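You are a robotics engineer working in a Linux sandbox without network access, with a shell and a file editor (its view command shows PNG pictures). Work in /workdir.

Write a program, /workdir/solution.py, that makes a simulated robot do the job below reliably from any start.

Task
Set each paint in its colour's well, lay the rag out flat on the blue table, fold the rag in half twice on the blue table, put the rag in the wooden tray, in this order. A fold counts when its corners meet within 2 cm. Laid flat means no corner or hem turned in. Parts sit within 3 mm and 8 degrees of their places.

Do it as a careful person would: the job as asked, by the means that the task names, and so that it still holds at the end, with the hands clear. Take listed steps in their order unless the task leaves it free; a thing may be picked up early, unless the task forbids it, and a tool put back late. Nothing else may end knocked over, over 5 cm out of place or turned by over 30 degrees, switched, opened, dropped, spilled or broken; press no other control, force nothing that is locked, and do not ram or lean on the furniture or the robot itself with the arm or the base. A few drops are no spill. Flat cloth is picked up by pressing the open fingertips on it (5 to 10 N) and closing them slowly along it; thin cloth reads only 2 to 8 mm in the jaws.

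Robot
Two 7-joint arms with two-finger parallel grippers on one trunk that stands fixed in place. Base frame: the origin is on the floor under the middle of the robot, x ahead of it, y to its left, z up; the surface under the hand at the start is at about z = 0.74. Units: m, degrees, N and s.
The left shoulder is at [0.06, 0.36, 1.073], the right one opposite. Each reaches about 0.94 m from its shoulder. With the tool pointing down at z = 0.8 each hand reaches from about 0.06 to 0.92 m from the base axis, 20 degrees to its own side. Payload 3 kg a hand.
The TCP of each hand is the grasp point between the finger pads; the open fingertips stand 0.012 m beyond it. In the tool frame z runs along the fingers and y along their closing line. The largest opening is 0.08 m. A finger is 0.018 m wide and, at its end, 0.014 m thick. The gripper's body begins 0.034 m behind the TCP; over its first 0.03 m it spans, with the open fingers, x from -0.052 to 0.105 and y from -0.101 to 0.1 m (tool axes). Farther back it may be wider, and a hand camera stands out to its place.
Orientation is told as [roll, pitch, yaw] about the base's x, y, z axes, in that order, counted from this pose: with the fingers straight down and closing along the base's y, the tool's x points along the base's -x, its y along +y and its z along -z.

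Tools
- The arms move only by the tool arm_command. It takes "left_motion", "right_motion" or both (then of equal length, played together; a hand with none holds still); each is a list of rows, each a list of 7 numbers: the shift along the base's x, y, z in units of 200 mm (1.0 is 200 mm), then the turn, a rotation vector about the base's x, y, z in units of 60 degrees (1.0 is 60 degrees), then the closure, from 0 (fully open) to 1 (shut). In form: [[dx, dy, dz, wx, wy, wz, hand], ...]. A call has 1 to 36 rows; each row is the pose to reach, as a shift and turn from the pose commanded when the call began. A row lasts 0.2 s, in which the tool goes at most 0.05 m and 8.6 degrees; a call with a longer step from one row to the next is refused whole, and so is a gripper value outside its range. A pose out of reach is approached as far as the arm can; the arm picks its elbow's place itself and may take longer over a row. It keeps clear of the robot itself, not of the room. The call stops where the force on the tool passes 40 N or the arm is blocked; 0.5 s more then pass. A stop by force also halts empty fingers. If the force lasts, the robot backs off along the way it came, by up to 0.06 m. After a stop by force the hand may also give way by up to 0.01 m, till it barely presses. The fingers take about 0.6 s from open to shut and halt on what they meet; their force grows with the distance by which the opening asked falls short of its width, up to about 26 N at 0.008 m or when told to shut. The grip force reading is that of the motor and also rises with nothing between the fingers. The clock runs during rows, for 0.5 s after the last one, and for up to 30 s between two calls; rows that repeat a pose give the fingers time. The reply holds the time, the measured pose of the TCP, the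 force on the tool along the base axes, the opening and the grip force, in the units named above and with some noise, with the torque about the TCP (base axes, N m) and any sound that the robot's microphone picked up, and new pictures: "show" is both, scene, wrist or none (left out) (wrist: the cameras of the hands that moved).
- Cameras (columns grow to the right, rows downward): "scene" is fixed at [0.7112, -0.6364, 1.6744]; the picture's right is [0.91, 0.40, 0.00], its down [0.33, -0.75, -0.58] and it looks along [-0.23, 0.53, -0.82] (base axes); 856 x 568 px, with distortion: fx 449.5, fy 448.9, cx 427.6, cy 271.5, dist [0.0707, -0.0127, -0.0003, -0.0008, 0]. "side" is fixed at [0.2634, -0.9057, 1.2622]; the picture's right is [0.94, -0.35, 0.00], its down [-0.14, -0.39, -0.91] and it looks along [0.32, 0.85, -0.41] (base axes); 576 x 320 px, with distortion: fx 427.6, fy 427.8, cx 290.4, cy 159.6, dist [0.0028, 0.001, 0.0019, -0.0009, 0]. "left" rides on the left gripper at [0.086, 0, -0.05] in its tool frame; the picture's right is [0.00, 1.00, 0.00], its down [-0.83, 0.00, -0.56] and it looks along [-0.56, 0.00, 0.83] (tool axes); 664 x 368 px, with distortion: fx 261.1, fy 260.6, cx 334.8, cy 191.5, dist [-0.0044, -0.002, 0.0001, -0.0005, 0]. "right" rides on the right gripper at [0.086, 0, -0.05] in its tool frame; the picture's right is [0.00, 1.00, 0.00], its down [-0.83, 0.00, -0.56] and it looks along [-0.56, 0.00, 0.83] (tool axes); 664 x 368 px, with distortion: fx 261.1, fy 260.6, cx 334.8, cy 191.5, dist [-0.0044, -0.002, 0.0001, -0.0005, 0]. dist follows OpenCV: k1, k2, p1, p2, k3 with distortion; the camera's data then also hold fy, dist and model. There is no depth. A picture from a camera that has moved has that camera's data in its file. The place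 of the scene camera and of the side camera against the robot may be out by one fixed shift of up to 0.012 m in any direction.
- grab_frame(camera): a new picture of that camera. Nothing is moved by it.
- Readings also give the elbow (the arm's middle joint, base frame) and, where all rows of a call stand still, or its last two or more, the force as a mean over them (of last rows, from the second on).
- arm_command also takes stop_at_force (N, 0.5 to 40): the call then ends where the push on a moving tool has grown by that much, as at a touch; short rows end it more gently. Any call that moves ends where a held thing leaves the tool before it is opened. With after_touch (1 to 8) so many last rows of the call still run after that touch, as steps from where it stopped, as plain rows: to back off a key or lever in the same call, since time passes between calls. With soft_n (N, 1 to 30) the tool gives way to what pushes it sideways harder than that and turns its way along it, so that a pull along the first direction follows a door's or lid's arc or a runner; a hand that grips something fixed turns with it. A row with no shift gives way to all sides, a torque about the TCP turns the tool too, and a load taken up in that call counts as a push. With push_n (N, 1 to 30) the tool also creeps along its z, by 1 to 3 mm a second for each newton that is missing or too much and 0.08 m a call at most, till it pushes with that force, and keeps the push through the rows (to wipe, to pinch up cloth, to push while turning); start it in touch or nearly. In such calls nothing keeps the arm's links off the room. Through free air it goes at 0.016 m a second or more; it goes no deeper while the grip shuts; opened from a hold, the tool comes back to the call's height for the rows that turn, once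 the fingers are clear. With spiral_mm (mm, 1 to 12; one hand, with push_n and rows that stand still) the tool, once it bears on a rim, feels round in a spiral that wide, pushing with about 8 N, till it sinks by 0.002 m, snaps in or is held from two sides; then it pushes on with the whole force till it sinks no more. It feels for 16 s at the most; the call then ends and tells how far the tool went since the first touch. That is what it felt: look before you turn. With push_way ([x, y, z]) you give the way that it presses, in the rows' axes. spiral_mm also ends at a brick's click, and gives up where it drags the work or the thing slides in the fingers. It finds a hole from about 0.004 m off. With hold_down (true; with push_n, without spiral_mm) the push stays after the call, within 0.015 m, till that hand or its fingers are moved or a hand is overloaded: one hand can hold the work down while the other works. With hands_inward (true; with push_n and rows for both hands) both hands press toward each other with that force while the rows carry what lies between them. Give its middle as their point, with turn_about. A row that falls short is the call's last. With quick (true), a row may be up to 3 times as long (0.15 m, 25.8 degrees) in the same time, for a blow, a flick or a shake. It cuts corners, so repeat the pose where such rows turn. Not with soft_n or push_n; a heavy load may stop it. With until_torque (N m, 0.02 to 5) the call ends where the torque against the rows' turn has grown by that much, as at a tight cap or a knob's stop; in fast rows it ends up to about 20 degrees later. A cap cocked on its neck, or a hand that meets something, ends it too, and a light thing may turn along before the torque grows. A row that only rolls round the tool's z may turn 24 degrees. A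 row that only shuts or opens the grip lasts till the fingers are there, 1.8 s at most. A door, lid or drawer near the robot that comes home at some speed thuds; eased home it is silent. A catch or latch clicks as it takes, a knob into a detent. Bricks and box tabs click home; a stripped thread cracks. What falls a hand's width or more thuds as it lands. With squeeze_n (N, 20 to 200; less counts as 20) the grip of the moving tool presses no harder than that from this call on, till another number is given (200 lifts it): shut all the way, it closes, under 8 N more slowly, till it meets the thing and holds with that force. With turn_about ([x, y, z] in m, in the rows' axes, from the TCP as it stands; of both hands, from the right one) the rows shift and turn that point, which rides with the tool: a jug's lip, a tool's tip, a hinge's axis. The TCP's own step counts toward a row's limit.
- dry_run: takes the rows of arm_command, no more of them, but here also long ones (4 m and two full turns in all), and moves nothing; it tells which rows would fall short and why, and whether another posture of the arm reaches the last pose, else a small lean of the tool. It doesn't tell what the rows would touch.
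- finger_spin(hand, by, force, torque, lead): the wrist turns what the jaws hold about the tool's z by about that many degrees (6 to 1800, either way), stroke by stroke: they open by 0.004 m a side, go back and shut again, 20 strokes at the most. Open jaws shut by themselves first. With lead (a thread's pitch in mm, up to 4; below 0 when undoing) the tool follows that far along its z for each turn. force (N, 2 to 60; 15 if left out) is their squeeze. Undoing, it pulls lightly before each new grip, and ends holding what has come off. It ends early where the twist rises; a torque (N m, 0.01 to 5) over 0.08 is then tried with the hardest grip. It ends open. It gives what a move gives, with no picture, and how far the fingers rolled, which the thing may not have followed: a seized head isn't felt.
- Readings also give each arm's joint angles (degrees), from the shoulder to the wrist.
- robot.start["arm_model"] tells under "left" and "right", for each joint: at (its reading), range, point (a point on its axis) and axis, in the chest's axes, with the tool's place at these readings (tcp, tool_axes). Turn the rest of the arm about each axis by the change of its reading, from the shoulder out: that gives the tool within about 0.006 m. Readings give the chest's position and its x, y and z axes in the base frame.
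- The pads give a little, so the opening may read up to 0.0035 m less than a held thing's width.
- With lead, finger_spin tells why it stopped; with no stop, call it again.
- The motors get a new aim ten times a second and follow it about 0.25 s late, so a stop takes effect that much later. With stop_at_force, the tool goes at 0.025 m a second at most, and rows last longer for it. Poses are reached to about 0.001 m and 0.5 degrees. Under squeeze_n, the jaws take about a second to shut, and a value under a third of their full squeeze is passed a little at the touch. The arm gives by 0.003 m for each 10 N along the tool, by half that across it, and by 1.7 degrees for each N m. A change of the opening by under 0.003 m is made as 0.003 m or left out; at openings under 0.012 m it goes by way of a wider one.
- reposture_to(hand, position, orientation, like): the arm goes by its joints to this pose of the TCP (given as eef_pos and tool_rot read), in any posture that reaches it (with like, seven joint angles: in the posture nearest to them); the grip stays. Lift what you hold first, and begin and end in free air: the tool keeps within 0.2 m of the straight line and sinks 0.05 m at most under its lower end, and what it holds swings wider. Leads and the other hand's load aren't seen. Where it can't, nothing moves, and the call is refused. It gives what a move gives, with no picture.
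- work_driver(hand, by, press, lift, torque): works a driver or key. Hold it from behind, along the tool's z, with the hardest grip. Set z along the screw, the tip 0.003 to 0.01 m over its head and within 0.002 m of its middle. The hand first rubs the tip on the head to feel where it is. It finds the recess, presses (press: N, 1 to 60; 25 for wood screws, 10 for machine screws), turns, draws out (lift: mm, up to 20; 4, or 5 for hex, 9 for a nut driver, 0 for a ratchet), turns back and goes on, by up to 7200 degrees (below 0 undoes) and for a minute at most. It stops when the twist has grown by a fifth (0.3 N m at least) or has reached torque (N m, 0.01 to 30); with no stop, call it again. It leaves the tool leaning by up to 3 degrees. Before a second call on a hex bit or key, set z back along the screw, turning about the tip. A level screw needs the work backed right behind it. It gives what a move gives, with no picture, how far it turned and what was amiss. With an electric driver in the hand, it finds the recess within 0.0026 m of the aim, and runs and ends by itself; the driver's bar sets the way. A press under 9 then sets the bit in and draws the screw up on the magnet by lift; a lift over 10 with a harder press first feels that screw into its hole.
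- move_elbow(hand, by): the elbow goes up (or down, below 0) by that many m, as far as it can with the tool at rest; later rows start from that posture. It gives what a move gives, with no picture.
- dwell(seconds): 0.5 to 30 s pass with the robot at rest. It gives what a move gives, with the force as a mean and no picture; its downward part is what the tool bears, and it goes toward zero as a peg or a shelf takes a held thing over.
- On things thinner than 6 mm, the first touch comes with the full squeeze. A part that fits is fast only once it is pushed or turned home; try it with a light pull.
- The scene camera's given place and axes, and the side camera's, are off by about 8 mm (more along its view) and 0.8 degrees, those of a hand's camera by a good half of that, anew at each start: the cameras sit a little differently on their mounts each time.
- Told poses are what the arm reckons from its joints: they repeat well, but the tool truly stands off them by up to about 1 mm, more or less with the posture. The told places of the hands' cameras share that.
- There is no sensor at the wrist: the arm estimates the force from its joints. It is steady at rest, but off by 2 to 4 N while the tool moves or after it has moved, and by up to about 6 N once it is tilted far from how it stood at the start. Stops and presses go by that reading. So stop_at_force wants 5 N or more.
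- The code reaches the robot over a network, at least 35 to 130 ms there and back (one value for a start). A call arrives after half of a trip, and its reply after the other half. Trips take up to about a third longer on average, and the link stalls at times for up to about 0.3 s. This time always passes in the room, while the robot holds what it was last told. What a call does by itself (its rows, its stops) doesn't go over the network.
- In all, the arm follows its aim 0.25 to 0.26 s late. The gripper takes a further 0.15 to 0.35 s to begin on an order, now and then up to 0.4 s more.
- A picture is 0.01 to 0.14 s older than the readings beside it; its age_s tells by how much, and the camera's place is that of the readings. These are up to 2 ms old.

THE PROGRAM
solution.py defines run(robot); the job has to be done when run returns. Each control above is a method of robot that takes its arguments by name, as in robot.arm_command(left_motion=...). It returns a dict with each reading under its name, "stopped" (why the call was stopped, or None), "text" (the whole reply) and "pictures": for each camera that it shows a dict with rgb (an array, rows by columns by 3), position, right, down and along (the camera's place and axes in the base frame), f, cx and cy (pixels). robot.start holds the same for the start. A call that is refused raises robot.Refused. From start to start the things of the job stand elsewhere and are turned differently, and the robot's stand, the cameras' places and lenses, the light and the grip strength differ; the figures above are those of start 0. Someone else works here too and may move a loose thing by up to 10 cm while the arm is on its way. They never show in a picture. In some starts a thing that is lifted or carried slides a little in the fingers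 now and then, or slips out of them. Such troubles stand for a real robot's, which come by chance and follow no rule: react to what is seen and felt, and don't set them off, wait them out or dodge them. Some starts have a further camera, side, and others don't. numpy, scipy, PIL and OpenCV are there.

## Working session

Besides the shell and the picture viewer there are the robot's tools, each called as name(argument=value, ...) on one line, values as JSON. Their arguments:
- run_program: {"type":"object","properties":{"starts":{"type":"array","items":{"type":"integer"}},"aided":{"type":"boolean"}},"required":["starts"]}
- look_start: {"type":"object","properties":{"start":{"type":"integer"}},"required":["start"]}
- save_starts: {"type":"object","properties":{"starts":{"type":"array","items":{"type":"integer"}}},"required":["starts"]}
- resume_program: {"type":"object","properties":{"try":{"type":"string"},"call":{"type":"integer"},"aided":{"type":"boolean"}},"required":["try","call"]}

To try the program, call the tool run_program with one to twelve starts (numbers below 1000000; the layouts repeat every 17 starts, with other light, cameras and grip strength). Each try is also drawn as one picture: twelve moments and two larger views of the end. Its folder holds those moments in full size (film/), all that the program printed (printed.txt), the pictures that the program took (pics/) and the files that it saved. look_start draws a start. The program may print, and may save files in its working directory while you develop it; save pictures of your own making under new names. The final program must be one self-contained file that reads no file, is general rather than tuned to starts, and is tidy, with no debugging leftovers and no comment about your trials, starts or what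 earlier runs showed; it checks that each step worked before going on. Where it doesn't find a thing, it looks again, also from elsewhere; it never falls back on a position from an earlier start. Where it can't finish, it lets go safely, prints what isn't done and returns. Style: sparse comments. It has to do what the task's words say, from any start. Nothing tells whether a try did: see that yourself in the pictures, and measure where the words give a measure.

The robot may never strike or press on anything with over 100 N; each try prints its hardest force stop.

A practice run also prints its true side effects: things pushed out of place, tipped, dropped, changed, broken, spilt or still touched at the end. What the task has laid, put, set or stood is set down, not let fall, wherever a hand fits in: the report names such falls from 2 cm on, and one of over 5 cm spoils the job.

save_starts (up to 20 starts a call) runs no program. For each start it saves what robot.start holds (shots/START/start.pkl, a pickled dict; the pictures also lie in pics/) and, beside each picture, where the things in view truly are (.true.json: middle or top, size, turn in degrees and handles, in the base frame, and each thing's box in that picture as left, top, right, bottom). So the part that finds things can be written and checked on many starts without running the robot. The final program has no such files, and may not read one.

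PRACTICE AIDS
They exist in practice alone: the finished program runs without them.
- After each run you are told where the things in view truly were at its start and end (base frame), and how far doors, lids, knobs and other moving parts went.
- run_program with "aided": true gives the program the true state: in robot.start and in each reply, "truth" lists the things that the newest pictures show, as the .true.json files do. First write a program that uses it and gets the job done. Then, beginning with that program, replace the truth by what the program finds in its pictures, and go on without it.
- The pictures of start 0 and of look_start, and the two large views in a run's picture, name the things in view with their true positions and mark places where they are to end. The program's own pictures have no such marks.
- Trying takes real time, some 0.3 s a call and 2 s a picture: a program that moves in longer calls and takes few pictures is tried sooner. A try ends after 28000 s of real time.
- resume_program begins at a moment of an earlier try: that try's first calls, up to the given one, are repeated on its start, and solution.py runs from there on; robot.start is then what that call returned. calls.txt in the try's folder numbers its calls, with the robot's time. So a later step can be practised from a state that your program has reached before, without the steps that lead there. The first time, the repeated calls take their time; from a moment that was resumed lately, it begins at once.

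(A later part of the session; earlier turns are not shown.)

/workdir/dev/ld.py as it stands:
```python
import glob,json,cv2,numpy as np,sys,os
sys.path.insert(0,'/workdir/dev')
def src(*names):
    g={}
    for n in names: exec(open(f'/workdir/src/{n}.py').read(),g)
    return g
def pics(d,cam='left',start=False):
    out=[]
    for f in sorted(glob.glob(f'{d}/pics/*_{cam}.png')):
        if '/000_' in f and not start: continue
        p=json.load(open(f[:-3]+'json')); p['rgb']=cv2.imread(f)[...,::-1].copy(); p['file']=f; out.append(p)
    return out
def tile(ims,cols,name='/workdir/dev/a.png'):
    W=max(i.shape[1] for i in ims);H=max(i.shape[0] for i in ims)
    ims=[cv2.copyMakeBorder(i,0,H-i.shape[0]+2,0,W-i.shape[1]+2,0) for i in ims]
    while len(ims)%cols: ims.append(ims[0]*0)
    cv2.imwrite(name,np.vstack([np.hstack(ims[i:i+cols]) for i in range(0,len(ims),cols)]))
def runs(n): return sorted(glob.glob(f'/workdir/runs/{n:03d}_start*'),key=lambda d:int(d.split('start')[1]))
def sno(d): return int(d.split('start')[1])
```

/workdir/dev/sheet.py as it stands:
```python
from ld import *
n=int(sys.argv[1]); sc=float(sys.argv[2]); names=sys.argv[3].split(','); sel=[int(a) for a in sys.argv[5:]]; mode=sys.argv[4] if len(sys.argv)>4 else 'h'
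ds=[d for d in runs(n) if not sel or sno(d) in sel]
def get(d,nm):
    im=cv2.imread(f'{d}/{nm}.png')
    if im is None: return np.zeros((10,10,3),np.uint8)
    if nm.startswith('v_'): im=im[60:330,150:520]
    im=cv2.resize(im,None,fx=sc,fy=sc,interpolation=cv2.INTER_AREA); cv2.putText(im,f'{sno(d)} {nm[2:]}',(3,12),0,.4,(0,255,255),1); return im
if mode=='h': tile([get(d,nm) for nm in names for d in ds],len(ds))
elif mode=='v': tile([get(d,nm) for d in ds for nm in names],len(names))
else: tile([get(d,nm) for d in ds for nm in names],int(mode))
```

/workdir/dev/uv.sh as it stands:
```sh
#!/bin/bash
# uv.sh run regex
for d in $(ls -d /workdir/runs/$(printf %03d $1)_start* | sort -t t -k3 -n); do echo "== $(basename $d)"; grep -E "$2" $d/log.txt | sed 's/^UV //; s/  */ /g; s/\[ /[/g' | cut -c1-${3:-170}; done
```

run_program(starts=[6,23,40,57,74,91,108,125,142,159,176,193], aided=true)

```text
start 6: the program ran to its end; ended at 185 s after 120 calls; force stops 0; side effects: cloth tray was pushed out of place; picture: runs/037_start6/film.png
truly, at the start (base frame, m): enamel palette middle [0.499, 0.372, 0.745], turned 59.0 degrees; paint pan middle [0.314, 0.455, 0.751], turned -86.0 degrees; paint pan middle [0.321, 0.362, 0.751], turned -81.0 degrees; paint pan middle [0.307, 0.547, 0.751], turned -91.0 degrees; paint pan middle [0.31, 0.501, 0.751], turned -81.0 degrees; paint pan middle [0.317, 0.408, 0.751], turned -91.0 degrees; rag middle [0.467, 0.144, 0.75], its own corners [[0.326, 0.244, 0.741], [0.329, 0.07, 0.744], [0.614, 0.023, 0.741], [0.604, 0.235, 0.741]], 59% lying open; blue table top [0.595, 0.14, 0.74], turned 90.0 degrees; cloth tray top [0.512, -0.154, 0.745], turned -74.0 degrees; wooden tray middle [0.512, -0.154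, 0.755], turned -74.0 degrees; grey paint tray middle [0.314, 0.455, 0.745], turned -86.0 degrees
truly, at the end (base frame, m): enamel palette middle [0.499, 0.372, 0.745], turned 59.0 degrees; paint pan middle [0.314, 0.455, 0.751], turned -86.0 degrees; paint pan middle [0.321, 0.362, 0.751], turned -81.0 degrees; paint pan middle [0.307, 0.547, 0.751], turned -91.0 degrees; paint pan middle [0.31, 0.501, 0.751], turned -81.0 degrees; paint pan middle [0.317, 0.408, 0.751], turned -91.0 degrees; rag middle [0.629, 0.012, 0.745], its own corners [[0.557, -0.065, 0.741], [0.538, -0.042, 0.742], [0.535, -0.054, 0.746], [0.561, -0.043, 0.761]], 28% lying open; blue table top [0.595, 0.14, 0.74], turned 90.0 degrees; cloth tray top [0.5, -0.418, 0.745], turned -90.0 degrees; wooden tray middle [0.5, -0.418, 0.755], turned -90.0 degrees

start 23: the program ran to its end; ended at 174 s after 120 calls; force stops 3, the hardest at 45 N; side effects: cloth tray was pushed out of place; picture: runs/037_start23/film.png
truly, at the start (base frame, m): enamel palette middle [0.499, 0.372, 0.745], turned 59.0 degrees; paint pan middle [0.314, 0.455, 0.751], turned -86.0 degrees; paint pan middle [0.32, 0.362, 0.751], turned -81.0 degrees; paint pan middle [0.307, 0.548, 0.751], turned -91.0 degrees; paint pan middle [0.31, 0.501, 0.751], turned -81.0 degrees; paint pan middle [0.317, 0.409, 0.751], turned -91.0 degrees; rag middle [0.467, 0.144, 0.75], its own corners [[0.325, 0.244, 0.741], [0.329, 0.07, 0.744], [0.614, 0.023, 0.741], [0.604, 0.236, 0.741]], 59% lying open; blue table top [0.595, 0.14, 0.74], turned 90.0 degrees; cloth tray top [0.512, -0.154, 0.745], turned -74.0 degrees; wooden tray middle [0.512, -0.154, 0.755], turned -74.0 degrees; grey paint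 tray middle [0.314, 0.455, 0.745], turned -86.0 degrees
truly, at the end (base frame, m): enamel palette middle [0.499, 0.372, 0.745], turned 59.0 degrees; paint pan middle [0.314, 0.455, 0.751], turned -86.0 degrees; paint pan middle [0.32, 0.362, 0.751], turned -81.0 degrees; paint pan middle [0.307, 0.548, 0.751], turned -91.0 degrees; paint pan middle [0.31, 0.501, 0.751], turned -81.0 degrees; paint pan middle [0.317, 0.409, 0.751], turned -91.0 degrees; rag middle [0.495, -0.031, 0.766], its own corners [[0.539, -0.101, 0.749], [0.498, -0.054, 0.757], [0.465, -0.092, 0.744], [0.459, -0.079, 0.748]], 21% lying open; blue table top [0.595, 0.14, 0.74], turned 90.0 degrees; cloth tray top [0.501, -0.418, 0.745], turned -90.0 degrees; wooden tray middle [0.501, -0.418, 0.755], turned -90.0 degrees

start 40: the program ran to its end; ended at 185 s after 120 calls; force stops 0; side effects: cloth tray was pushed out of place; picture: runs/037_start40/film.png
truly, at the start (base frame, m): enamel palette middle [0.499, 0.372, 0.745], turned 59.0 degrees; paint pan middle [0.314, 0.455, 0.751], turned -86.0 degrees; paint pan middle [0.32, 0.362, 0.751], turned -81.0 degrees; paint pan middle [0.307, 0.548, 0.751], turned -91.0 degrees; paint pan middle [0.31, 0.501, 0.751], turned -81.0 degrees; paint pan middle [0.317, 0.409, 0.751], turned -91.0 degrees; rag middle [0.467, 0.144, 0.75], its own corners [[0.325, 0.244, 0.741], [0.329, 0.07, 0.744], [0.614, 0.023, 0.741], [0.604, 0.236, 0.741]], 59% lying open; blue table top [0.595, 0.14, 0.74], turned 90.0 degrees; cloth tray top [0.512, -0.154, 0.745], turned -74.0 degrees; wooden tray middle [0.512, -0.154, 0.755], turned -74.0 degrees; grey paint tray middle [0.314, 0.455, 0.745], turned -86.0 degrees
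truly, at the end (base frame, m): enamel palette middle [0.499, 0.372, 0.745], turned 59.0 degrees; paint pan middle [0.314, 0.455, 0.751], turned -86.0 degrees; paint pan middle [0.32, 0.362, 0.751], turned -81.0 degrees; paint pan middle [0.307, 0.548, 0.751], turned -91.0 degrees; paint pan middle [0.31, 0.501, 0.751], turned -81.0 degrees; paint pan middle [0.317, 0.409, 0.751], turned -91.0 degrees; rag middle [0.624, -0.006, 0.745], its own corners [[0.553, -0.111, 0.741], [0.523, -0.046, 0.743], [0.556, -0.074, 0.749], [0.6, -0.077, 0.743]], 30% lying open; blue table top [0.595, 0.14, 0.74], turned 90.0 degrees; cloth tray top [0.501, -0.419, 0.745], turned -90.0 degrees; wooden tray middle [0.501, -0.419, 0.755], turned -90.0 degrees

start 57: the program ran to its end; ended at 178 s after 120 calls; force stops 0; side effects: cloth tray was pushed out of place; picture: runs/037_start57/film.png
truly, at the start (base frame, m): enamel palette middle [0.499, 0.372, 0.745], turned 59.0 degrees; paint pan middle [0.314, 0.455, 0.751], turned -86.0 degrees; paint pan middle [0.321, 0.362, 0.751], turned -81.0 degrees; paint pan middle [0.307, 0.547, 0.751], turned -91.0 degrees; paint pan middle [0.31, 0.501, 0.751], turned -81.0 degrees; paint pan middle [0.317, 0.408, 0.751], turned -91.0 degrees; rag middle [0.467, 0.144, 0.75], its own corners [[0.326, 0.244, 0.741], [0.329, 0.07, 0.744], [0.614, 0.023, 0.741], [0.604, 0.235, 0.741]], 59% lying open; blue table top [0.595, 0.14, 0.74], turned 90.0 degrees; cloth tray top [0.512, -0.154, 0.745], turned -74.0 degrees; wooden tray middle [0.512, -0.154, 0.755], turned -74.0 degrees; grey paint tray middle [0.314, 0.455, 0.745], turned -86.0 degrees
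truly, at the end (base frame, m): enamel palette middle [0.499, 0.372, 0.745], turned 59.0 degrees; paint pan middle [0.314, 0.455, 0.751], turned -86.0 degrees; paint pan middle [0.321, 0.362, 0.751], turned -81.0 degrees; paint pan middle [0.307, 0.547, 0.751], turned -91.0 degrees; paint pan middle [0.31, 0.501, 0.751], turned -81.0 degrees; paint pan middle [0.317, 0.408, 0.751], turned -91.0 degrees; rag middle [0.626, -0.002, 0.745], its own corners [[0.559, -0.092, 0.741], [0.54, -0.072, 0.744], [0.542, -0.069, 0.751], [0.571, -0.076, 0.75]], 28% lying open; blue table top [0.595, 0.14, 0.74], turned 90.0 degrees; cloth tray top [0.5, -0.418, 0.745], turned -90.0 degrees; wooden tray middle [0.5, -0.418, 0.755], turned -90.0 degrees

start 74: the program ran to its end; ended at 191 s after 120 calls; force stops 0; side effects: cloth tray was pushed out of place; picture: runs/037_start74/film.png
truly, at the start (base frame, m): enamel palette middle [0.499, 0.372, 0.745], turned 59.0 degrees; paint pan middle [0.314, 0.455, 0.751], turned -86.0 degrees; paint pan middle [0.321, 0.362, 0.751], turned -81.0 degrees; paint pan middle [0.307, 0.547, 0.751], turned -91.0 degrees; paint pan middle [0.31, 0.501, 0.751], turned -81.0 degrees; paint pan middle [0.317, 0.408, 0.751], turned -91.0 degrees; rag middle [0.467, 0.144, 0.75], its own corners [[0.326, 0.244, 0.741], [0.329, 0.07, 0.744], [0.614, 0.023, 0.741], [0.604, 0.235, 0.741]], 59% lying open; blue table top [0.595, 0.14, 0.74], turned 90.0 degrees; cloth tray top [0.512, -0.154, 0.745], turned -74.0 degrees; wooden tray middle [0.512, -0.154, 0.755], turned -74.0 degrees; grey paint tray middle [0.314, 0.455, 0.745], turned -86.0 degrees
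truly, at the end (base frame, m): enamel palette middle [0.499, 0.372, 0.745], turned 59.0 degrees; paint pan middle [0.314, 0.455, 0.751], turned -86.0 degrees; paint pan middle [0.321, 0.362, 0.751], turned -81.0 degrees; paint pan middle [0.307, 0.547, 0.751], turned -91.0 degrees; paint pan middle [0.31, 0.501, 0.751], turned -81.0 degrees; paint pan middle [0.317, 0.408, 0.751], turned -91.0 degrees; rag middle [0.625, 0.003, 0.748], its own corners [[0.558, -0.074, 0.741], [0.542, -0.042, 0.742], [0.541, -0.071, 0.745], [0.559, -0.075, 0.743]], 26% lying open; blue table top [0.595, 0.14, 0.74], turned 90.0 degrees; cloth tray top [0.5, -0.418, 0.745], turned -90.0 degrees; wooden tray middle [0.5, -0.418, 0.755], turned -90.0 degrees

start 91: the program ran to its end; ended at 192 s after 120 calls; force stops 0; side effects: cloth tray was pushed out of place; picture: runs/037_start91/film.png
truly, at the start (base frame, m): enamel palette middle [0.499, 0.372, 0.745], turned 59.0 degrees; paint pan middle [0.314, 0.455, 0.751], turned -86.0 degrees; paint pan middle [0.32, 0.362, 0.751], turned -81.0 degrees; paint pan middle [0.307, 0.548, 0.751], turned -91.0 degrees; paint pan middle [0.31, 0.501, 0.751], turned -81.0 degrees; paint pan middle [0.317, 0.409, 0.751], turned -91.0 degrees; rag middle [0.467, 0.144, 0.75], its own corners [[0.325, 0.244, 0.741], [0.329, 0.07, 0.744], [0.614, 0.023, 0.741], [0.604, 0.236, 0.741]], 59% lying open; blue table top [0.595, 0.14, 0.74], turned 90.0 degrees; cloth tray top [0.512, -0.154, 0.745], turned -74.0 degrees; wooden tray middle [0.512, -0.154, 0.755], turned -74.0 degrees; grey paint tray middle [0.314, 0.455, 0.745], turned -86.0 degrees
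truly, at the end (base frame, m): enamel palette middle [0.499, 0.372, 0.745], turned 59.0 degrees; paint pan middle [0.314, 0.455, 0.751], turned -86.0 degrees; paint pan middle [0.32, 0.362, 0.751], turned -81.0 degrees; paint pan middle [0.307, 0.548, 0.751], turned -91.0 degrees; paint pan middle [0.31, 0.501, 0.751], turned -81.0 degrees; paint pan middle [0.317, 0.409, 0.751], turned -91.0 degrees; rag middle [0.631, -0.006, 0.748], its own corners [[0.574, -0.102, 0.746], [0.543, -0.028, 0.742], [0.55, -0.075, 0.744], [0.585, -0.061, 0.762]], 28% lying open; blue table top [0.595, 0.14, 0.74], turned 90.0 degrees; cloth tray top [0.502, -0.418, 0.745], turned -90.0 degrees; wooden tray middle [0.502, -0.418, 0.755], turned -90.0 degrees

start 108: the program ran to its end; ended at 182 s after 120 calls; force stops 0; side effects: cloth tray was pushed out of place; picture: runs/037_start108/film.png
truly, at the start (base frame, m): enamel palette middle [0.499, 0.372, 0.745], turned 59.0 degrees; paint pan middle [0.314, 0.455, 0.751], turned -86.0 degrees; paint pan middle [0.32, 0.362, 0.751], turned -81.0 degrees; paint pan middle [0.307, 0.548, 0.751], turned -91.0 degrees; paint pan middle [0.31, 0.501, 0.751], turned -81.0 degrees; paint pan middle [0.317, 0.409, 0.751], turned -91.0 degrees; rag middle [0.467, 0.144, 0.75], its own corners [[0.325, 0.244, 0.741], [0.329, 0.07, 0.744], [0.614, 0.023, 0.741], [0.604, 0.236, 0.741]], 59% lying open; blue table top [0.595, 0.14, 0.74], turned 90.0 degrees; cloth tray top [0.512, -0.154, 0.745], turned -74.0 degrees; wooden tray middle [0.512, -0.154, 0.755], turned -74.0 degrees; grey paint tray middle [0.314, 0.455, 0.745], turned -86.0 degrees
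truly, at the end (base frame, m): enamel palette middle [0.499, 0.372, 0.745], turned 59.0 degrees; paint pan middle [0.314, 0.455, 0.751], turned -86.0 degrees; paint pan middle [0.32, 0.362, 0.751], turned -81.0 degrees; paint pan middle [0.307, 0.548, 0.751], turned -91.0 degrees; paint pan middle [0.31, 0.501, 0.751], turned -81.0 degrees; paint pan middle [0.317, 0.409, 0.751], turned -91.0 degrees; rag middle [0.628, 0.007, 0.746], its own corners [[0.564, -0.085, 0.745], [0.522, -0.035, 0.747], [0.554, -0.056, 0.749], [0.575, -0.068, 0.744]], 28% lying open; blue table top [0.595, 0.14, 0.74], turned 90.0 degrees; cloth tray top [0.5, -0.419, 0.745], turned -90.0 degrees; wooden tray middle [0.5, -0.419, 0.755], turned -90.0 degrees

start 125: the program ran to its end; ended at 178 s after 120 calls; force stops 0; side effects: cloth tray was pushed out of place; picture: runs/037_start125/film.png
truly, at the start (base frame, m): enamel palette middle [0.499, 0.372, 0.745], turned 59.0 degrees; paint pan middle [0.314, 0.455, 0.751], turned -86.0 degrees; paint pan middle [0.32, 0.362, 0.751], turned -81.0 degrees; paint pan middle [0.307, 0.548, 0.751], turned -91.0 degrees; paint pan middle [0.31, 0.501, 0.751], turned -81.0 degrees; paint pan middle [0.317, 0.409, 0.751], turned -91.0 degrees; rag middle [0.467, 0.144, 0.75], its own corners [[0.325, 0.244, 0.741], [0.329, 0.07, 0.744], [0.614, 0.023, 0.741], [0.604, 0.236, 0.741]], 59% lying open; blue table top [0.595, 0.14, 0.74], turned 90.0 degrees; cloth tray top [0.512, -0.154, 0.745], turned -74.0 degrees; wooden tray middle [0.512, -0.154, 0.755], turned -74.0 degrees; grey paint tray middle [0.314, 0.455, 0.745], turned -86.0 degrees
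truly, at the end (base frame, m): enamel palette middle [0.499, 0.372, 0.745], turned 59.0 degrees; paint pan middle [0.314, 0.455, 0.751], turned -86.0 degrees; paint pan middle [0.32, 0.362, 0.751], turned -81.0 degrees; paint pan middle [0.307, 0.548, 0.751], turned -91.0 degrees; paint pan middle [0.31, 0.501, 0.751], turned -81.0 degrees; paint pan middle [0.317, 0.409, 0.751], turned -91.0 degrees; rag middle [0.615, 0.019, 0.746], its own corners [[0.548, -0.085, 0.75], [0.515, 0.003, 0.755], [0.501, 0.02, 0.755], [0.557, -0.055, 0.75]], 31% lying open; blue table top [0.595, 0.14, 0.74], turned 90.0 degrees; cloth tray top [0.5, -0.418, 0.745], turned -90.0 degrees; wooden tray middle [0.5, -0.418, 0.755], turned -90.0 degrees

start 142: the program crashed; ended at 157 s after 100 calls; force stops 0; side effects: cloth tray was pushed out of place; picture: runs/037_start142/film.png
truly, at the start (base frame, m): enamel palette middle [0.499, 0.372, 0.745], turned 59.0 degrees; paint pan middle [0.314, 0.455, 0.751], turned -86.0 degrees; paint pan middle [0.32, 0.362, 0.751], turned -81.0 degrees; paint pan middle [0.307, 0.548, 0.751], turned -91.0 degrees; paint pan middle [0.31, 0.501, 0.751], turned -81.0 degrees; paint pan middle [0.317, 0.409, 0.751], turned -91.0 degrees; rag middle [0.467, 0.144, 0.75], its own corners [[0.325, 0.244, 0.741], [0.329, 0.07, 0.744], [0.614, 0.023, 0.741], [0.604, 0.236, 0.741]], 59% lying open; blue table top [0.595, 0.14, 0.74], turned 90.0 degrees; cloth tray top [0.512, -0.154, 0.745], turned -74.0 degrees; wooden tray middle [0.512, -0.154, 0.755], turned -74.0 degrees; grey paint tray middle [0.314, 0.455, 0.745], turned -86.0 degrees
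truly, at the end (base frame, m): enamel palette middle [0.499, 0.372, 0.745], turned 59.0 degrees; paint pan middle [0.314, 0.455, 0.751], turned -86.0 degrees; paint pan middle [0.32, 0.362, 0.751], turned -81.0 degrees; paint pan middle [0.307, 0.548, 0.751], turned -91.0 degrees; paint pan middle [0.31, 0.501, 0.751], turned -81.0 degrees; paint pan middle [0.317, 0.409, 0.751], turned -91.0 degrees; rag middle [0.591, -0.042, 0.743], its own corners [[0.434, 0.039, 0.747], [0.646, -0.199, 0.745], [0.629, -0.208, 0.755], [0.435, 0.038, 0.742]], 52% lying open; blue table top [0.595, 0.14, 0.74], turned 90.0 degrees; cloth tray top [0.5, -0.418, 0.745], turned -90.0 degrees; wooden tray middle [0.5, -0.418, 0.755], turned -90.0 degrees
Traceback (most recent call last):
  File "solution.py", line 704, in run
    m, a, w = x.corner_pinch(E + W * v, E, -1, 'Y', op=0.056, ins=0.022, t=-12, sl=(0.016, 0.014), **kw)
              ~~~~~~~~~~~~~~^^^^^^^^^^^^^^^^^^^^^^^^^^^^^^^^^^^^^^^^^^^^^^^^^^^^^^^^^^^^^^^^^^^^^^^^^^^^
  File "solution.py", line 630, in corner_pinch
    if min(rig.gap(h) for h in HANDS) < 0.001: raise Trouble('empty')
                                               ^^^^^^^^^^^^^^^^^^^^^^
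<run_path>.Trouble: empty

start 159: the program crashed; ended at 161 s after 104 calls; force stops 0; side effects: cloth tray was pushed out of place; paint cloth is still touched; picture: runs/037_start159/film.png
truly, at the start (base frame, m): enamel palette middle [0.499, 0.372, 0.745], turned 59.0 degrees; paint pan middle [0.314, 0.455, 0.751], turned -86.0 degrees; paint pan middle [0.32, 0.362, 0.751], turned -81.0 degrees; paint pan middle [0.307, 0.548, 0.751], turned -91.0 degrees; paint pan middle [0.31, 0.501, 0.751], turned -81.0 degrees; paint pan middle [0.317, 0.409, 0.751], turned -91.0 degrees; rag middle [0.467, 0.144, 0.75], its own corners [[0.325, 0.244, 0.741], [0.329, 0.07, 0.744], [0.614, 0.023, 0.741], [0.604, 0.236, 0.741]], 59% lying open; blue table top [0.595, 0.14, 0.74], turned 90.0 degrees; cloth tray top [0.512, -0.154, 0.745], turned -74.0 degrees; wooden tray middle [0.512, -0.154, 0.755], turned -74.0 degrees; grey paint tray middle [0.314, 0.455, 0.745], turned -86.0 degrees
truly, at the end (base frame, m): enamel palette middle [0.499, 0.372, 0.745], turned 59.0 degrees; paint pan middle [0.314, 0.455, 0.751], turned -86.0 degrees; paint pan middle [0.32, 0.362, 0.751], turned -81.0 degrees; paint pan middle [0.307, 0.548, 0.751], turned -91.0 degrees; paint pan middle [0.31, 0.501, 0.751], turned -81.0 degrees; paint pan middle [0.317, 0.409, 0.751], turned -91.0 degrees; rag middle [0.582, -0.012, 0.745], its own corners [[0.475, 0.101, 0.743], [0.628, -0.155, 0.745], [0.625, -0.141, 0.741], [0.442, 0.073, 0.754]], 44% lying open; blue table top [0.595, 0.14, 0.74], turned 90.0 degrees; cloth tray top [0.5, -0.418, 0.745], turned -90.0 degrees; wooden tray middle [0.5, -0.418, 0.755], turned -90.0 degrees
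Traceback (most recent call last):
  File "solution.py", line 704, in run
    m, a, w = x.corner_pinch(E + W * v, E, -1, 'Y', op=0.056, ins=0.022, t=-12, sl=(0.016, 0.014), **kw)
              ~~~~~~~~~~~~~~^^^^^^^^^^^^^^^^^^^^^^^^^^^^^^^^^^^^^^^^^^^^^^^^^^^^^^^^^^^^^^^^^^^^^^^^^^^^
  File "solution.py", line 630, in corner_pinch
    if min(rig.gap(h) for h in HANDS) < 0.001: raise Trouble('empty')
                                               ^^^^^^^^^^^^^^^^^^^^^^
<run_path>.Trouble: empty

start 176: the program crashed; ended at 104 s after 68 calls; force stops 0; side effects: cloth tray was pushed out of place; paint cloth is still touched; picture: runs/037_start176/film.png
truly, at the start (base frame, m): enamel palette middle [0.499, 0.372, 0.745], turned 59.0 degrees; paint pan middle [0.314, 0.455, 0.751], turned -86.0 degrees; paint pan middle [0.321, 0.362, 0.751], turned -81.0 degrees; paint pan middle [0.307, 0.547, 0.751], turned -91.0 degrees; paint pan middle [0.31, 0.501, 0.751], turned -81.0 degrees; paint pan middle [0.317, 0.408, 0.751], turned -91.0 degrees; rag middle [0.467, 0.144, 0.75], its own corners [[0.326, 0.244, 0.741], [0.329, 0.07, 0.744], [0.614, 0.023, 0.741], [0.604, 0.235, 0.741]], 59% lying open; blue table top [0.595, 0.14, 0.74], turned 90.0 degrees; cloth tray top [0.512, -0.154, 0.745], turned -74.0 degrees; wooden tray middle [0.512, -0.154, 0.755], turned -74.0 degrees; grey paint tray middle [0.314, 0.455, 0.745], turned -86.0 degrees
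truly, at the end (base frame, m): enamel palette middle [0.499, 0.372, 0.745], turned 59.0 degrees; paint pan middle [0.314, 0.455, 0.751], turned -86.0 degrees; paint pan middle [0.321, 0.362, 0.751], turned -81.0 degrees; paint pan middle [0.307, 0.547, 0.751], turned -91.0 degrees; paint pan middle [0.31, 0.501, 0.751], turned -81.0 degrees; paint pan middle [0.317, 0.408, 0.751], turned -91.0 degrees; rag middle [0.594, -0.007, 0.744], its own corners [[0.483, 0.162, 0.741], [0.528, -0.143, 0.74], [0.732, -0.171, 0.741], [0.734, 0.138, 0.741]], 80% lying open; blue table top [0.595, 0.14, 0.74], turned 90.0 degrees; cloth tray top [0.501, -0.417, 0.745], turned -90.0 degrees; wooden tray middle [0.501, -0.417, 0.755], turned -90.0 degrees; grey paint tray middle [0.314, 0.455, 0.745], turned -86.0 degrees
Traceback (most recent call last):
  File "solution.py", line 694, in run
    x.flatten(0, 0, 0.30, 'A', **pk); x.flatten(180, 0, 0.30, 'B', **pk); x.zfold(180, 45, 0.30, **pk); W, L = 0.15, 0.32
                                                                          ~~~~~~~^^^^^^^^^^^^^^^^^^^^^
  File "solution.py", line 672, in zfold
    m, a, w = s.corner_pinch(cl, cr, body, 'Z', **k)
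              ~~~~~~~~~~~~~~^^^^^^^^^^^^^^^^^^^^^^^^
  File "solution.py", line 630, in corner_pinch
    if min(rig.gap(h) for h in HANDS) < 0.001: raise Trouble('empty')
                                               ^^^^^^^^^^^^^^^^^^^^^^
<run_path>.Trouble: empty

start 193: the program crashed; ended at 158 s after 104 calls; force stops 0; side effects: cloth tray was pushed out of place; picture: runs/037_start193/film.png
truly, at the start (base frame, m): enamel palette middle [0.499, 0.372, 0.745], turned 59.0 degrees; paint pan middle [0.314, 0.455, 0.751], turned -86.0 degrees; paint pan middle [0.32, 0.362, 0.751], turned -81.0 degrees; paint pan middle [0.307, 0.548, 0.751], turned -91.0 degrees; paint pan middle [0.31, 0.501, 0.751], turned -81.0 degrees; paint pan middle [0.317, 0.409, 0.751], turned -91.0 degrees; rag middle [0.467, 0.144, 0.75], its own corners [[0.325, 0.244, 0.741], [0.329, 0.07, 0.744], [0.614, 0.023, 0.741], [0.604, 0.236, 0.741]], 59% lying open; blue table top [0.595, 0.14, 0.74], turned 90.0 degrees; cloth tray top [0.512, -0.154, 0.745], turned -74.0 degrees; wooden tray middle [0.512, -0.154, 0.755], turned -74.0 degrees; grey paint tray middle [0.314, 0.455, 0.745], turned -86.0 degrees
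truly, at the end (base frame, m): enamel palette middle [0.499, 0.372, 0.745], turned 59.0 degrees; paint pan middle [0.314, 0.455, 0.751], turned -86.0 degrees; paint pan middle [0.32, 0.362, 0.751], turned -81.0 degrees; paint pan middle [0.307, 0.548, 0.751], turned -91.0 degrees; paint pan middle [0.31, 0.501, 0.751], turned -81.0 degrees; paint pan middle [0.317, 0.409, 0.751], turned -91.0 degrees; rag middle [0.603, -0.055, 0.743], its own corners [[0.444, 0.028, 0.741], [0.646, -0.207, 0.743], [0.642, -0.226, 0.752], [0.451, 0.03, 0.744]], 52% lying open; blue table top [0.595, 0.14, 0.74], turned 90.0 degrees; cloth tray top [0.5, -0.419, 0.745], turned -90.0 degrees; wooden tray middle [0.5, -0.419, 0.755], turned -90.0 degrees
Traceback (most recent call last):
  File "solution.py", line 704, in run
    m, a, w = x.corner_pinch(E + W * v, E, -1, 'Y', op=0.056, ins=0.022, t=-12, sl=(0.016, 0.014), **kw)
              ~~~~~~~~~~~~~~^^^^^^^^^^^^^^^^^^^^^^^^^^^^^^^^^^^^^^^^^^^^^^^^^^^^^^^^^^^^^^^^^^^^^^^^^^^^
  File "solution.py", line 630, in corner_pinch
    if min(rig.gap(h) for h in HANDS) < 0.001: raise Trouble('empty')
                                               ^^^^^^^^^^^^^^^^^^^^^^
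<run_path>.Trouble: empty
```

```bash
cd /workdir; dev/uv.sh 37 "^UV (A|B|F1|F2|F2half) |^GAP|passed 40|blocked|other arm" 130; python dev/sheet.py 37 0.38 t_A,t_B,t_F1,t_F2 h
```

```text
== 037_start6
GAP A 0.0026 0.0029
A u [-146 -148 156 151] v [170 -139 -161 156] z [6 4 1 3] p 309 316 max 448 open 0.99 top 18 gap 0.0435 0.0438
GAP B 0.0032 0.0026
B u [-159 147 148 -162] v [-142 -134 176 162] z [12 5 2 10] p 306 310 max 442 open 0.97 top 14 gap 0.0442 0.0435
GAP Z 0.0029 0.0051
F1 u [-9 3 -23 -4] v [-150 -157 159 147] z [16 1 6 17] p 20 24 max 317 open 0.52 top 19 gap 0.0438 0.0435
F2 u [-43 -62 -65 -39] v [-65 -42 -54 -43] z [1 2 6 21] p 29 31 max 31 open 0.28 top 27 gap 0.0346 0.0349
== 037_start23
GAP A 0.003 0.0025
A u [-131 -148 150 162] v [185 -127 -163 114] z [1 5 2 15] p 311 277 max 446 open 0.98 top 19 gap 0.044 0.0445
GAP B 0.0022 0.0025
B u [-145 150 97 -124] v [-149 -86 226 152] z [2 5 1 1] p 301 233 max 446 open 0.9 top 19 gap 0.0443 0.0445
GAP Z 0.0022 0.0025
F1 u [-7 -10 0 59] v [-148 -92 102 140] z [4 1 5 3] p 56 69 max 294 open 0.38 top 35 gap 0.0443 0.0436
 STOP stopped in row 2 (left hand): the arm was blocked (arm near the other arm); the commanded pose is now the measured one
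 TEXT left hand out of reach, approached as far as the arm can: row 2 (row 2: the arm would meet the other arm; short by 0.029 m a
 STOP stopped in row 3 (right hand): the arm was blocked (hand on the other arm); the commanded pose is now the measured one
 STOP stopped in row 4 (right hand): the force on the tool passed its limit at 45 N (the readings are from after the stop) (hand o
F2 u [-61 -102 -135 -141] v [-101 -54 -92 -79] z [9 17 4 8] p 62 14 max 82 open 0.21 top 73 gap 0.035 0.0347
== 037_start40
GAP A 0.0026 0.0047
A u [-150 -148 151 149] v [170 -142 -158 156] z [1 5 2 3] p 311 314 max 445 open 0.99 top 17 gap 0.0437 0.0445
GAP B 0.0044 0.0078
B u [-158 136 135 -171] v [-156 -139 174 146] z [1 5 1 1] p 294 307 max 441 open 0.98 top 20 gap 0.0439 0.0442
GAP Z 0.0042 0.0055
F1 u [2 6 -11 -11] v [-151 -155 161 135] z [1 1 7 2] p 6 26 max 316 open 0.47 top 32 gap 0.0439 0.0437
F2 u [-47 -77 -44 0] v [-111 -46 -74 -77] z [1 3 9 3] p 71 44 max 83 open 0.3 top 27 gap 0.0351 0.0346
== 037_start57
GAP A 0.0025 0.0025
A u [-148 -148 153 153] v [168 -141 -163 154] z [1 5 2 2] p 309 316 max 447 open 0.98 top 17 gap 0.0437 0.0443
GAP B 0.0025 0.0025
B u [-157 149 149 -159] v [-146 -136 176 162] z [12 5 2 3] p 306 308 max 444 open 0.99 top 15 gap 0.0437 0.0446
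GAP Z 0.0025 0.0105
F1 u [-5 4 -13 -1] v [-149 -157 162 151] z [21 1 5 10] p 22 16 max 318 open 0.51 top 23 gap 0.0437 0.0437
F2 u [-41 -60 -58 -29] v [-92 -72 -69 -76] z [1 4 11 10] p 27 29 max 31 open 0.28 top 35 gap 0.0357 0.0347
== 037_start74
GAP A 0.0026 0.0024
A u [-150 -148 151 157] v [170 -141 -157 158] z [7 5 2 3] p 310 315 max 444 open 0.99 top 13 gap 0.0436 0.0444
GAP B 0.0026 0.0042
B u [-162 150 151 -158] v [-149 -141 172 149] z [15 5 1 1] p 312 309 max 448 open 0.99 top 15 gap 0.0444 0.0436
GAP Z 0.0024 0.0042
F1 u [-8 12 -18 -5] v [-153 -152 161 152] z [8 1 4 4] p 21 16 max 315 open 0.51 top 19 gap 0.0444 0.0436
F2 u [-42 -58 -59 -41] v [-74 -42 -71 -75] z [1 2 5 3] p 35 18 max 37 open 0.26 top 35 gap 0.035 0.0352
== 037_start91
GAP A 0.0036 0.0029
A u [-149 -150 149 139] v [168 -143 -161 130] z [6 5 2 19] p 310 291 max 443 open 0.98 top 19 gap 0.0433 0.0442
GAP B 0.0071 0.0029
B u [-163 147 60 -149] v [-148 -87 177 151] z [1 5 1 20] p 315 211 max 394 open 0.88 top 30 gap 0.0435 0.0439
GAP Z 0.0031 0.0037
F1 u [-17 12 -27 -2] v [-145 -139 170 146] z [3 1 4 21] p 29 38 max 315 open 0.48 top 31 gap 0.044 0.0437
F2 u [-26 -57 -50 -15] v [-102 -28 -75 -61] z [6 2 4 22] p 80 41 max 80 open 0.28 top 42 gap 0.0348 0.0354
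== 037_start108
GAP A 0.0052 0.0031
A u [-132 -149 155 153] v [187 -127 -156 160] z [1 4 2 3] p 313 316 max 446 open 0.97 top 17 gap 0.0436 0.0439
GAP B 0.0027 0.0025
B u [-156 150 148 -156] v [-154 -136 176 149] z [4 5 2 1] p 306 305 max 448 open 1.0 top 14 gap 0.0437 0.0436
GAP Z 0.004 0.0054
F1 u [-8 4 -9 -6] v [-146 -156 161 152] z [5 1 5 4] p 16 9 max 316 open 0.5 top 21 gap 0.0437 0.0443
F2 u [-36 -78 -46 -25] v [-85 -35 -56 -68] z [5 7 9 4] p 65 24 max 65 open 0.28 top 30 gap 0.0349 0.0355
== 037_start125
GAP A 0.0023 0.0023
A u [-150 -148 156 153] v [168 -141 -161 153] z [6 5 2 2] p 309 313 max 449 open 0.97 top 17 gap 0.0437 0.0445
GAP B 0.0031 0.0027
B u [-157 151 148 -166] v [-153 -134 181 155] z [4 5 2 9] p 308 315 max 452 open 0.99 top 13 gap 0.0437 0.0437
GAP Z 0.0027 0.0027
F1 u [3 6 -16 -8] v [-153 -156 161 150] z [4 1 6 14] p 5 16 max 318 open 0.51 top 18 gap 0.0437 0.0437
F2 u [-52 -85 -99 -43] v [-85 3 20 -55] z [10 15 15 10] p 94 93 max 115 open 0.31 top 32 gap 0.0355 0.0355
== 037_start142
GAP A 0.0044 0.0041
A u [-148 -151 156 159] v [171 -138 -159 148] z [1 5 2 16] p 309 307 max 448 open 0.98 top 16 gap 0.0442 0.0439
GAP B 0.0037 0.0031
B u [-156 -156 150 147] v [159 -158 -168 139] z [3 3 1 16] p 317 307 max 447 open 1.0 top 16 gap 0.0435 0.0439
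GAP Z 0.0031 0.0071
F1 u [3 5 -14 3] v [159 -159 -155 158] z [7 5 15 2] p 318 313 max 318 open 0.52 top 20 gap 0.0439 0.0435
 TEXT right hand out of reach, approached as far as the arm can: row 14 (row 14: the arm would meet the other arm; short by 0.011 
 STOP stopped in row 1 (left hand): the arm was blocked (arm near the other arm); the commanded pose is now the measured one
 TEXT left hand out of reach, approached as far as the arm can: row 1 (row 1: the arm would meet the other arm; short by 0.014 m a
 TEXT right hand out of reach, approached as far as the arm can: row 1 (row 1: the arm would meet the other arm; short by 0.024 m 
 TEXT left hand out of reach, approached as far as the arm can: row 1 (row 1: the arm would meet the other arm; short by 0.043 m a
 TEXT right hand out of reach, approached as far as the arm can: row 1 (row 1: the arm would meet the other arm; short by 0.038 m 
GAP Y 0.0 0.0
== 037_start159
GAP A 0.0025 0.0025
A u [-131 -147 161 154] v [189 -123 -153 162] z [1 5 2 4] p 312 315 max 449 open 0.96 top 18 gap 0.0435 0.0435
GAP B 0.0027 0.0125
B u [-136 -161 135 135] v [154 -158 -169 148] z [1 5 1 1] p 313 317 max 425 open 0.96 top 19 gap 0.0437 0.044
GAP Z 0.0022 0.0027
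F1 u [40 5 -4 -5] v [160 -153 -158 157] z [3 4 4 14] p 314 314 max 320 open 0.46 top 32 gap 0.0442 0.0435
 TEXT left hand out of reach, approached as far as the arm can: row 1 (row 1: the arm would meet the other arm; short by 0.01 m an
 TEXT right hand out of reach, approached as far as the arm can: row 1 (row 1: the arm would meet the other arm; short by 0.01 m a
 TEXT left hand out of reach, approached as far as the arm can: row 1 (row 1: the arm would meet the other arm; short by 0.032 m a
GAP Y 0.0 0.0035
== 037_start176
GAP A 0.003 0.0025
A u [-135 -149 158 167] v [188 -122 -155 149] z [1 5 2 1] p 310 304 max 451 open 0.97 top 15 gap 0.0442 0.0435
GAP B 0.0083 0.0025
B u [-160 -120 132 136] v [160 -149 -171 135] z [1 1 1 1] p 311 306 max 441 open 0.93 top 18 gap 0.0442 0.0437
GAP Z 0.0032 0.0
== 037_start193
GAP A 0.0032 0.0025
A u [-152 -149 157 157] v [166 -142 -161 156] z [1 5 3 3] p 308 317 max 449 open 0.98 top 14 gap 0.0439 0.0436
GAP B 0.0042 0.0034
B u [-167 -151 153 148] v [152 -157 -167 152] z [4 1 1 1] p 309 319 max 451 open 1.0 top 12 gap 0.0436 0.0443
GAP Z 0.0112 0.0031
F1 u [-1 -8 -23 6] v [161 -148 -160 158] z [1 3 12 4] p 309 319 max 322 open 0.52 top 20 gap 0.0445 0.0439
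 TEXT right hand out of reach, approached as far as the arm can: row 14 (row 14: the arm would meet the other arm; short by 0.011 
 STOP stopped in row 1 (left hand): the arm was blocked (arm near the other arm); the commanded pose is now the measured one
 TEXT left hand out of reach, approached as far as the arm can: row 1 (row 1: the arm would meet the other arm; short by 0.014 m a
 TEXT right hand out of reach, approached as far as the arm can: row 1 (row 1: the arm would meet the other arm; short by 0.024 m 
 TEXT left hand out of reach, approached as far as the arm can: row 1 (row 1: the arm would meet the other arm; short by 0.044 m a
 TEXT right hand out of reach, approached as far as the arm can: row 1 (row 1: the arm would meet the other arm; short by 0.035 m 
GAP Y 0.0 0.0[ WARN:0@0.130] global loadsave.cpp:275 findDecoder imread_('/workdir/runs/037_start176/t_F1.png'): can't open/read file: check file path/integrity
[ WARN:0@0.162] global loadsave.cpp:275 findDecoder imread_('/workdir/runs/037_start142/t_F2.png'): can't open/read file: check file path/integrity
[ WARN:0@0.162] global loadsave.cpp:275 findDecoder imread_('/workdir/runs/037_start159/t_F2.png'): can't open/read file: check file path/integrity
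[ WARN:0@0.162] global loadsave.cpp:275 findDecoder imread_('/workdir/runs/037_start176/t_F2.png'): can't open/read file: check file path/integrity
[ WARN:0@0.162] global loadsave.cpp:275 findDecoder imread_('/workdir/runs/037_start193/t_F2.png'): can't open/read file: check file path/integrity
```

View /workdir/dev/a.png

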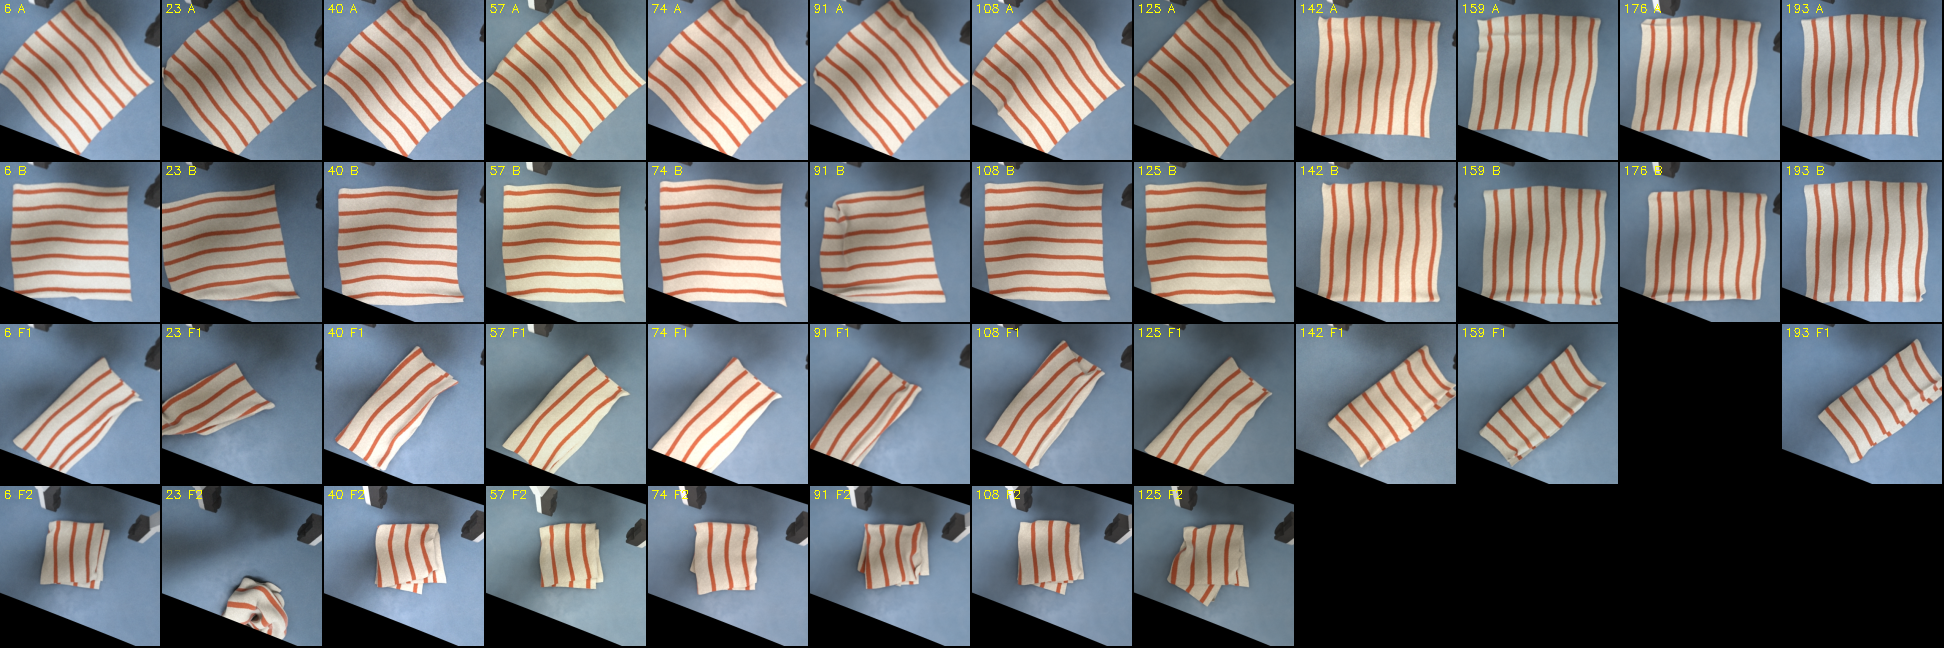

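```bash
cd /workdir
dev/uv.sh 37 "^UV F2(down|gath|shut|hang|laid)" 150 | awk '/==/{p=($2~/start(6|57|74|108)$/)} p'; python dev/sheet.py 37 0.85 v_F2gath_r,v_F2shut_r,v_F2hang_r,v_F2laid_r,v_F2shut_l,v_F2hang_l v 6 57 74 108
```

```text
== 037_start6
F2down u [159 166 -153 -142] v [-79 -65 -75 -50] z [9 1 5 18] p 17 29 max 318 open 0.52 top 19 gap 0.0602 0.0595
F2gath u [148 155 -141 -131] v [-78 -65 -74 -50] z [8 1 5 18] p 16 29 max 296 open 0.48 top 27 gap 0.0326 0.033
F2shut u [141 145 -141 -121] v [-73 -61 -71 -55] z [10 1 6 15] p 15 27 max 287 open 0.45 top 35 gap 0.0109 0.0074
F2hang u [-115 -134 -141 -147] v [-66 -47 -58 -47] z [45 35 36 62] p 28 28 max 40 open 0.08 top 210 gap 0.0045 0.007
F2laid u [-44 -63 -65 -40] v [-65 -43 -55 -45] z [1 3 7 21] p 29 30 max 30 open 0.25 top 41 gap 0.0048 0.007
== 037_start57
F2down u [163 167 -152 -141] v [-73 -65 -72 -59] z [19 1 5 6] p 20 17 max 319 open 0.51 top 20 gap 0.0586 0.0595
F2gath u [153 155 -139 -129] v [-73 -66 -71 -59] z [16 1 6 6] p 16 16 max 294 open 0.47 top 22 gap 0.0329 0.0325
F2shut u [139 143 -139 -115] v [-90 -76 -67 -67] z [11 1 7 6] p 17 24 max 282 open 0.45 top 29 gap 0.0077 0.0065
F2hang u [-99 -130 -142 -143] v [-80 -69 -66 -66] z [49 35 41 68] p 35 27 max 49 open 0.08 top 206 gap 0.0034 0.0037
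F2laid u [-41 -60 -58 -28] v [-91 -71 -68 -76] z [1 4 11 9] p 27 31 max 32 open 0.24 top 37 gap 0.0034 0.0037
== 037_start74
F2down u [164 164 -150 -140] v [-82 -62 -74 -61] z [6 1 4 3] p 20 16 max 314 open 0.52 top 19 gap 0.0583 0.0585
F2gath u [148 148 -135 -124] v [-83 -66 -74 -62] z [5 1 2 3] p 18 16 max 283 open 0.46 top 26 gap 0.0255 0.0255
F2shut u [143 151 -137 -117] v [-77 -57 -72 -69] z [4 1 7 3] p 22 20 max 288 open 0.45 top 29 gap 0.0031 0.0033
F2hang u [-120 -119 -135 -133] v [-79 -52 -72 -75] z [45 40 52 75] p 27 23 max 44 open 0.1 top 205 gap 0.0031 0.0033
F2laid u [-40 -56 -53 -34] v [-76 -44 -74 -77] z [1 2 7 4] p 35 19 max 39 open 0.25 top 35 gap 0.0031 0.0033
== 037_start108
F2down u [159 169 -148 -138] v [-75 -56 -62 -59] z [6 1 5 4] p 21 10 max 317 open 0.5 top 21 gap 0.0589 0.0601
F2gath u [143 153 -132 -122] v [-79 -56 -61 -58] z [5 1 5 4] p 25 10 max 284 open 0.45 top 28 gap 0.0259 0.0254
F2shut u [143 154 -130 -114] v [-79 -55 -59 -58] z [5 1 6 5] p 26 15 max 283 open 0.45 top 29 gap 0.0049 0.0072
F2hang u [-117 -122 -133 -130] v [-69 -31 -49 -60] z [41 13 49 70] p 47 23 max 64 open 0.09 top 207 gap 0.0049 0.0038
F2laid u [-36 -77 -46 -25] v [-86 -35 -57 -68] z [3 8 8 3] p 65 24 max 65 open 0.26 top 33 gap 0.005 0.0034
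```

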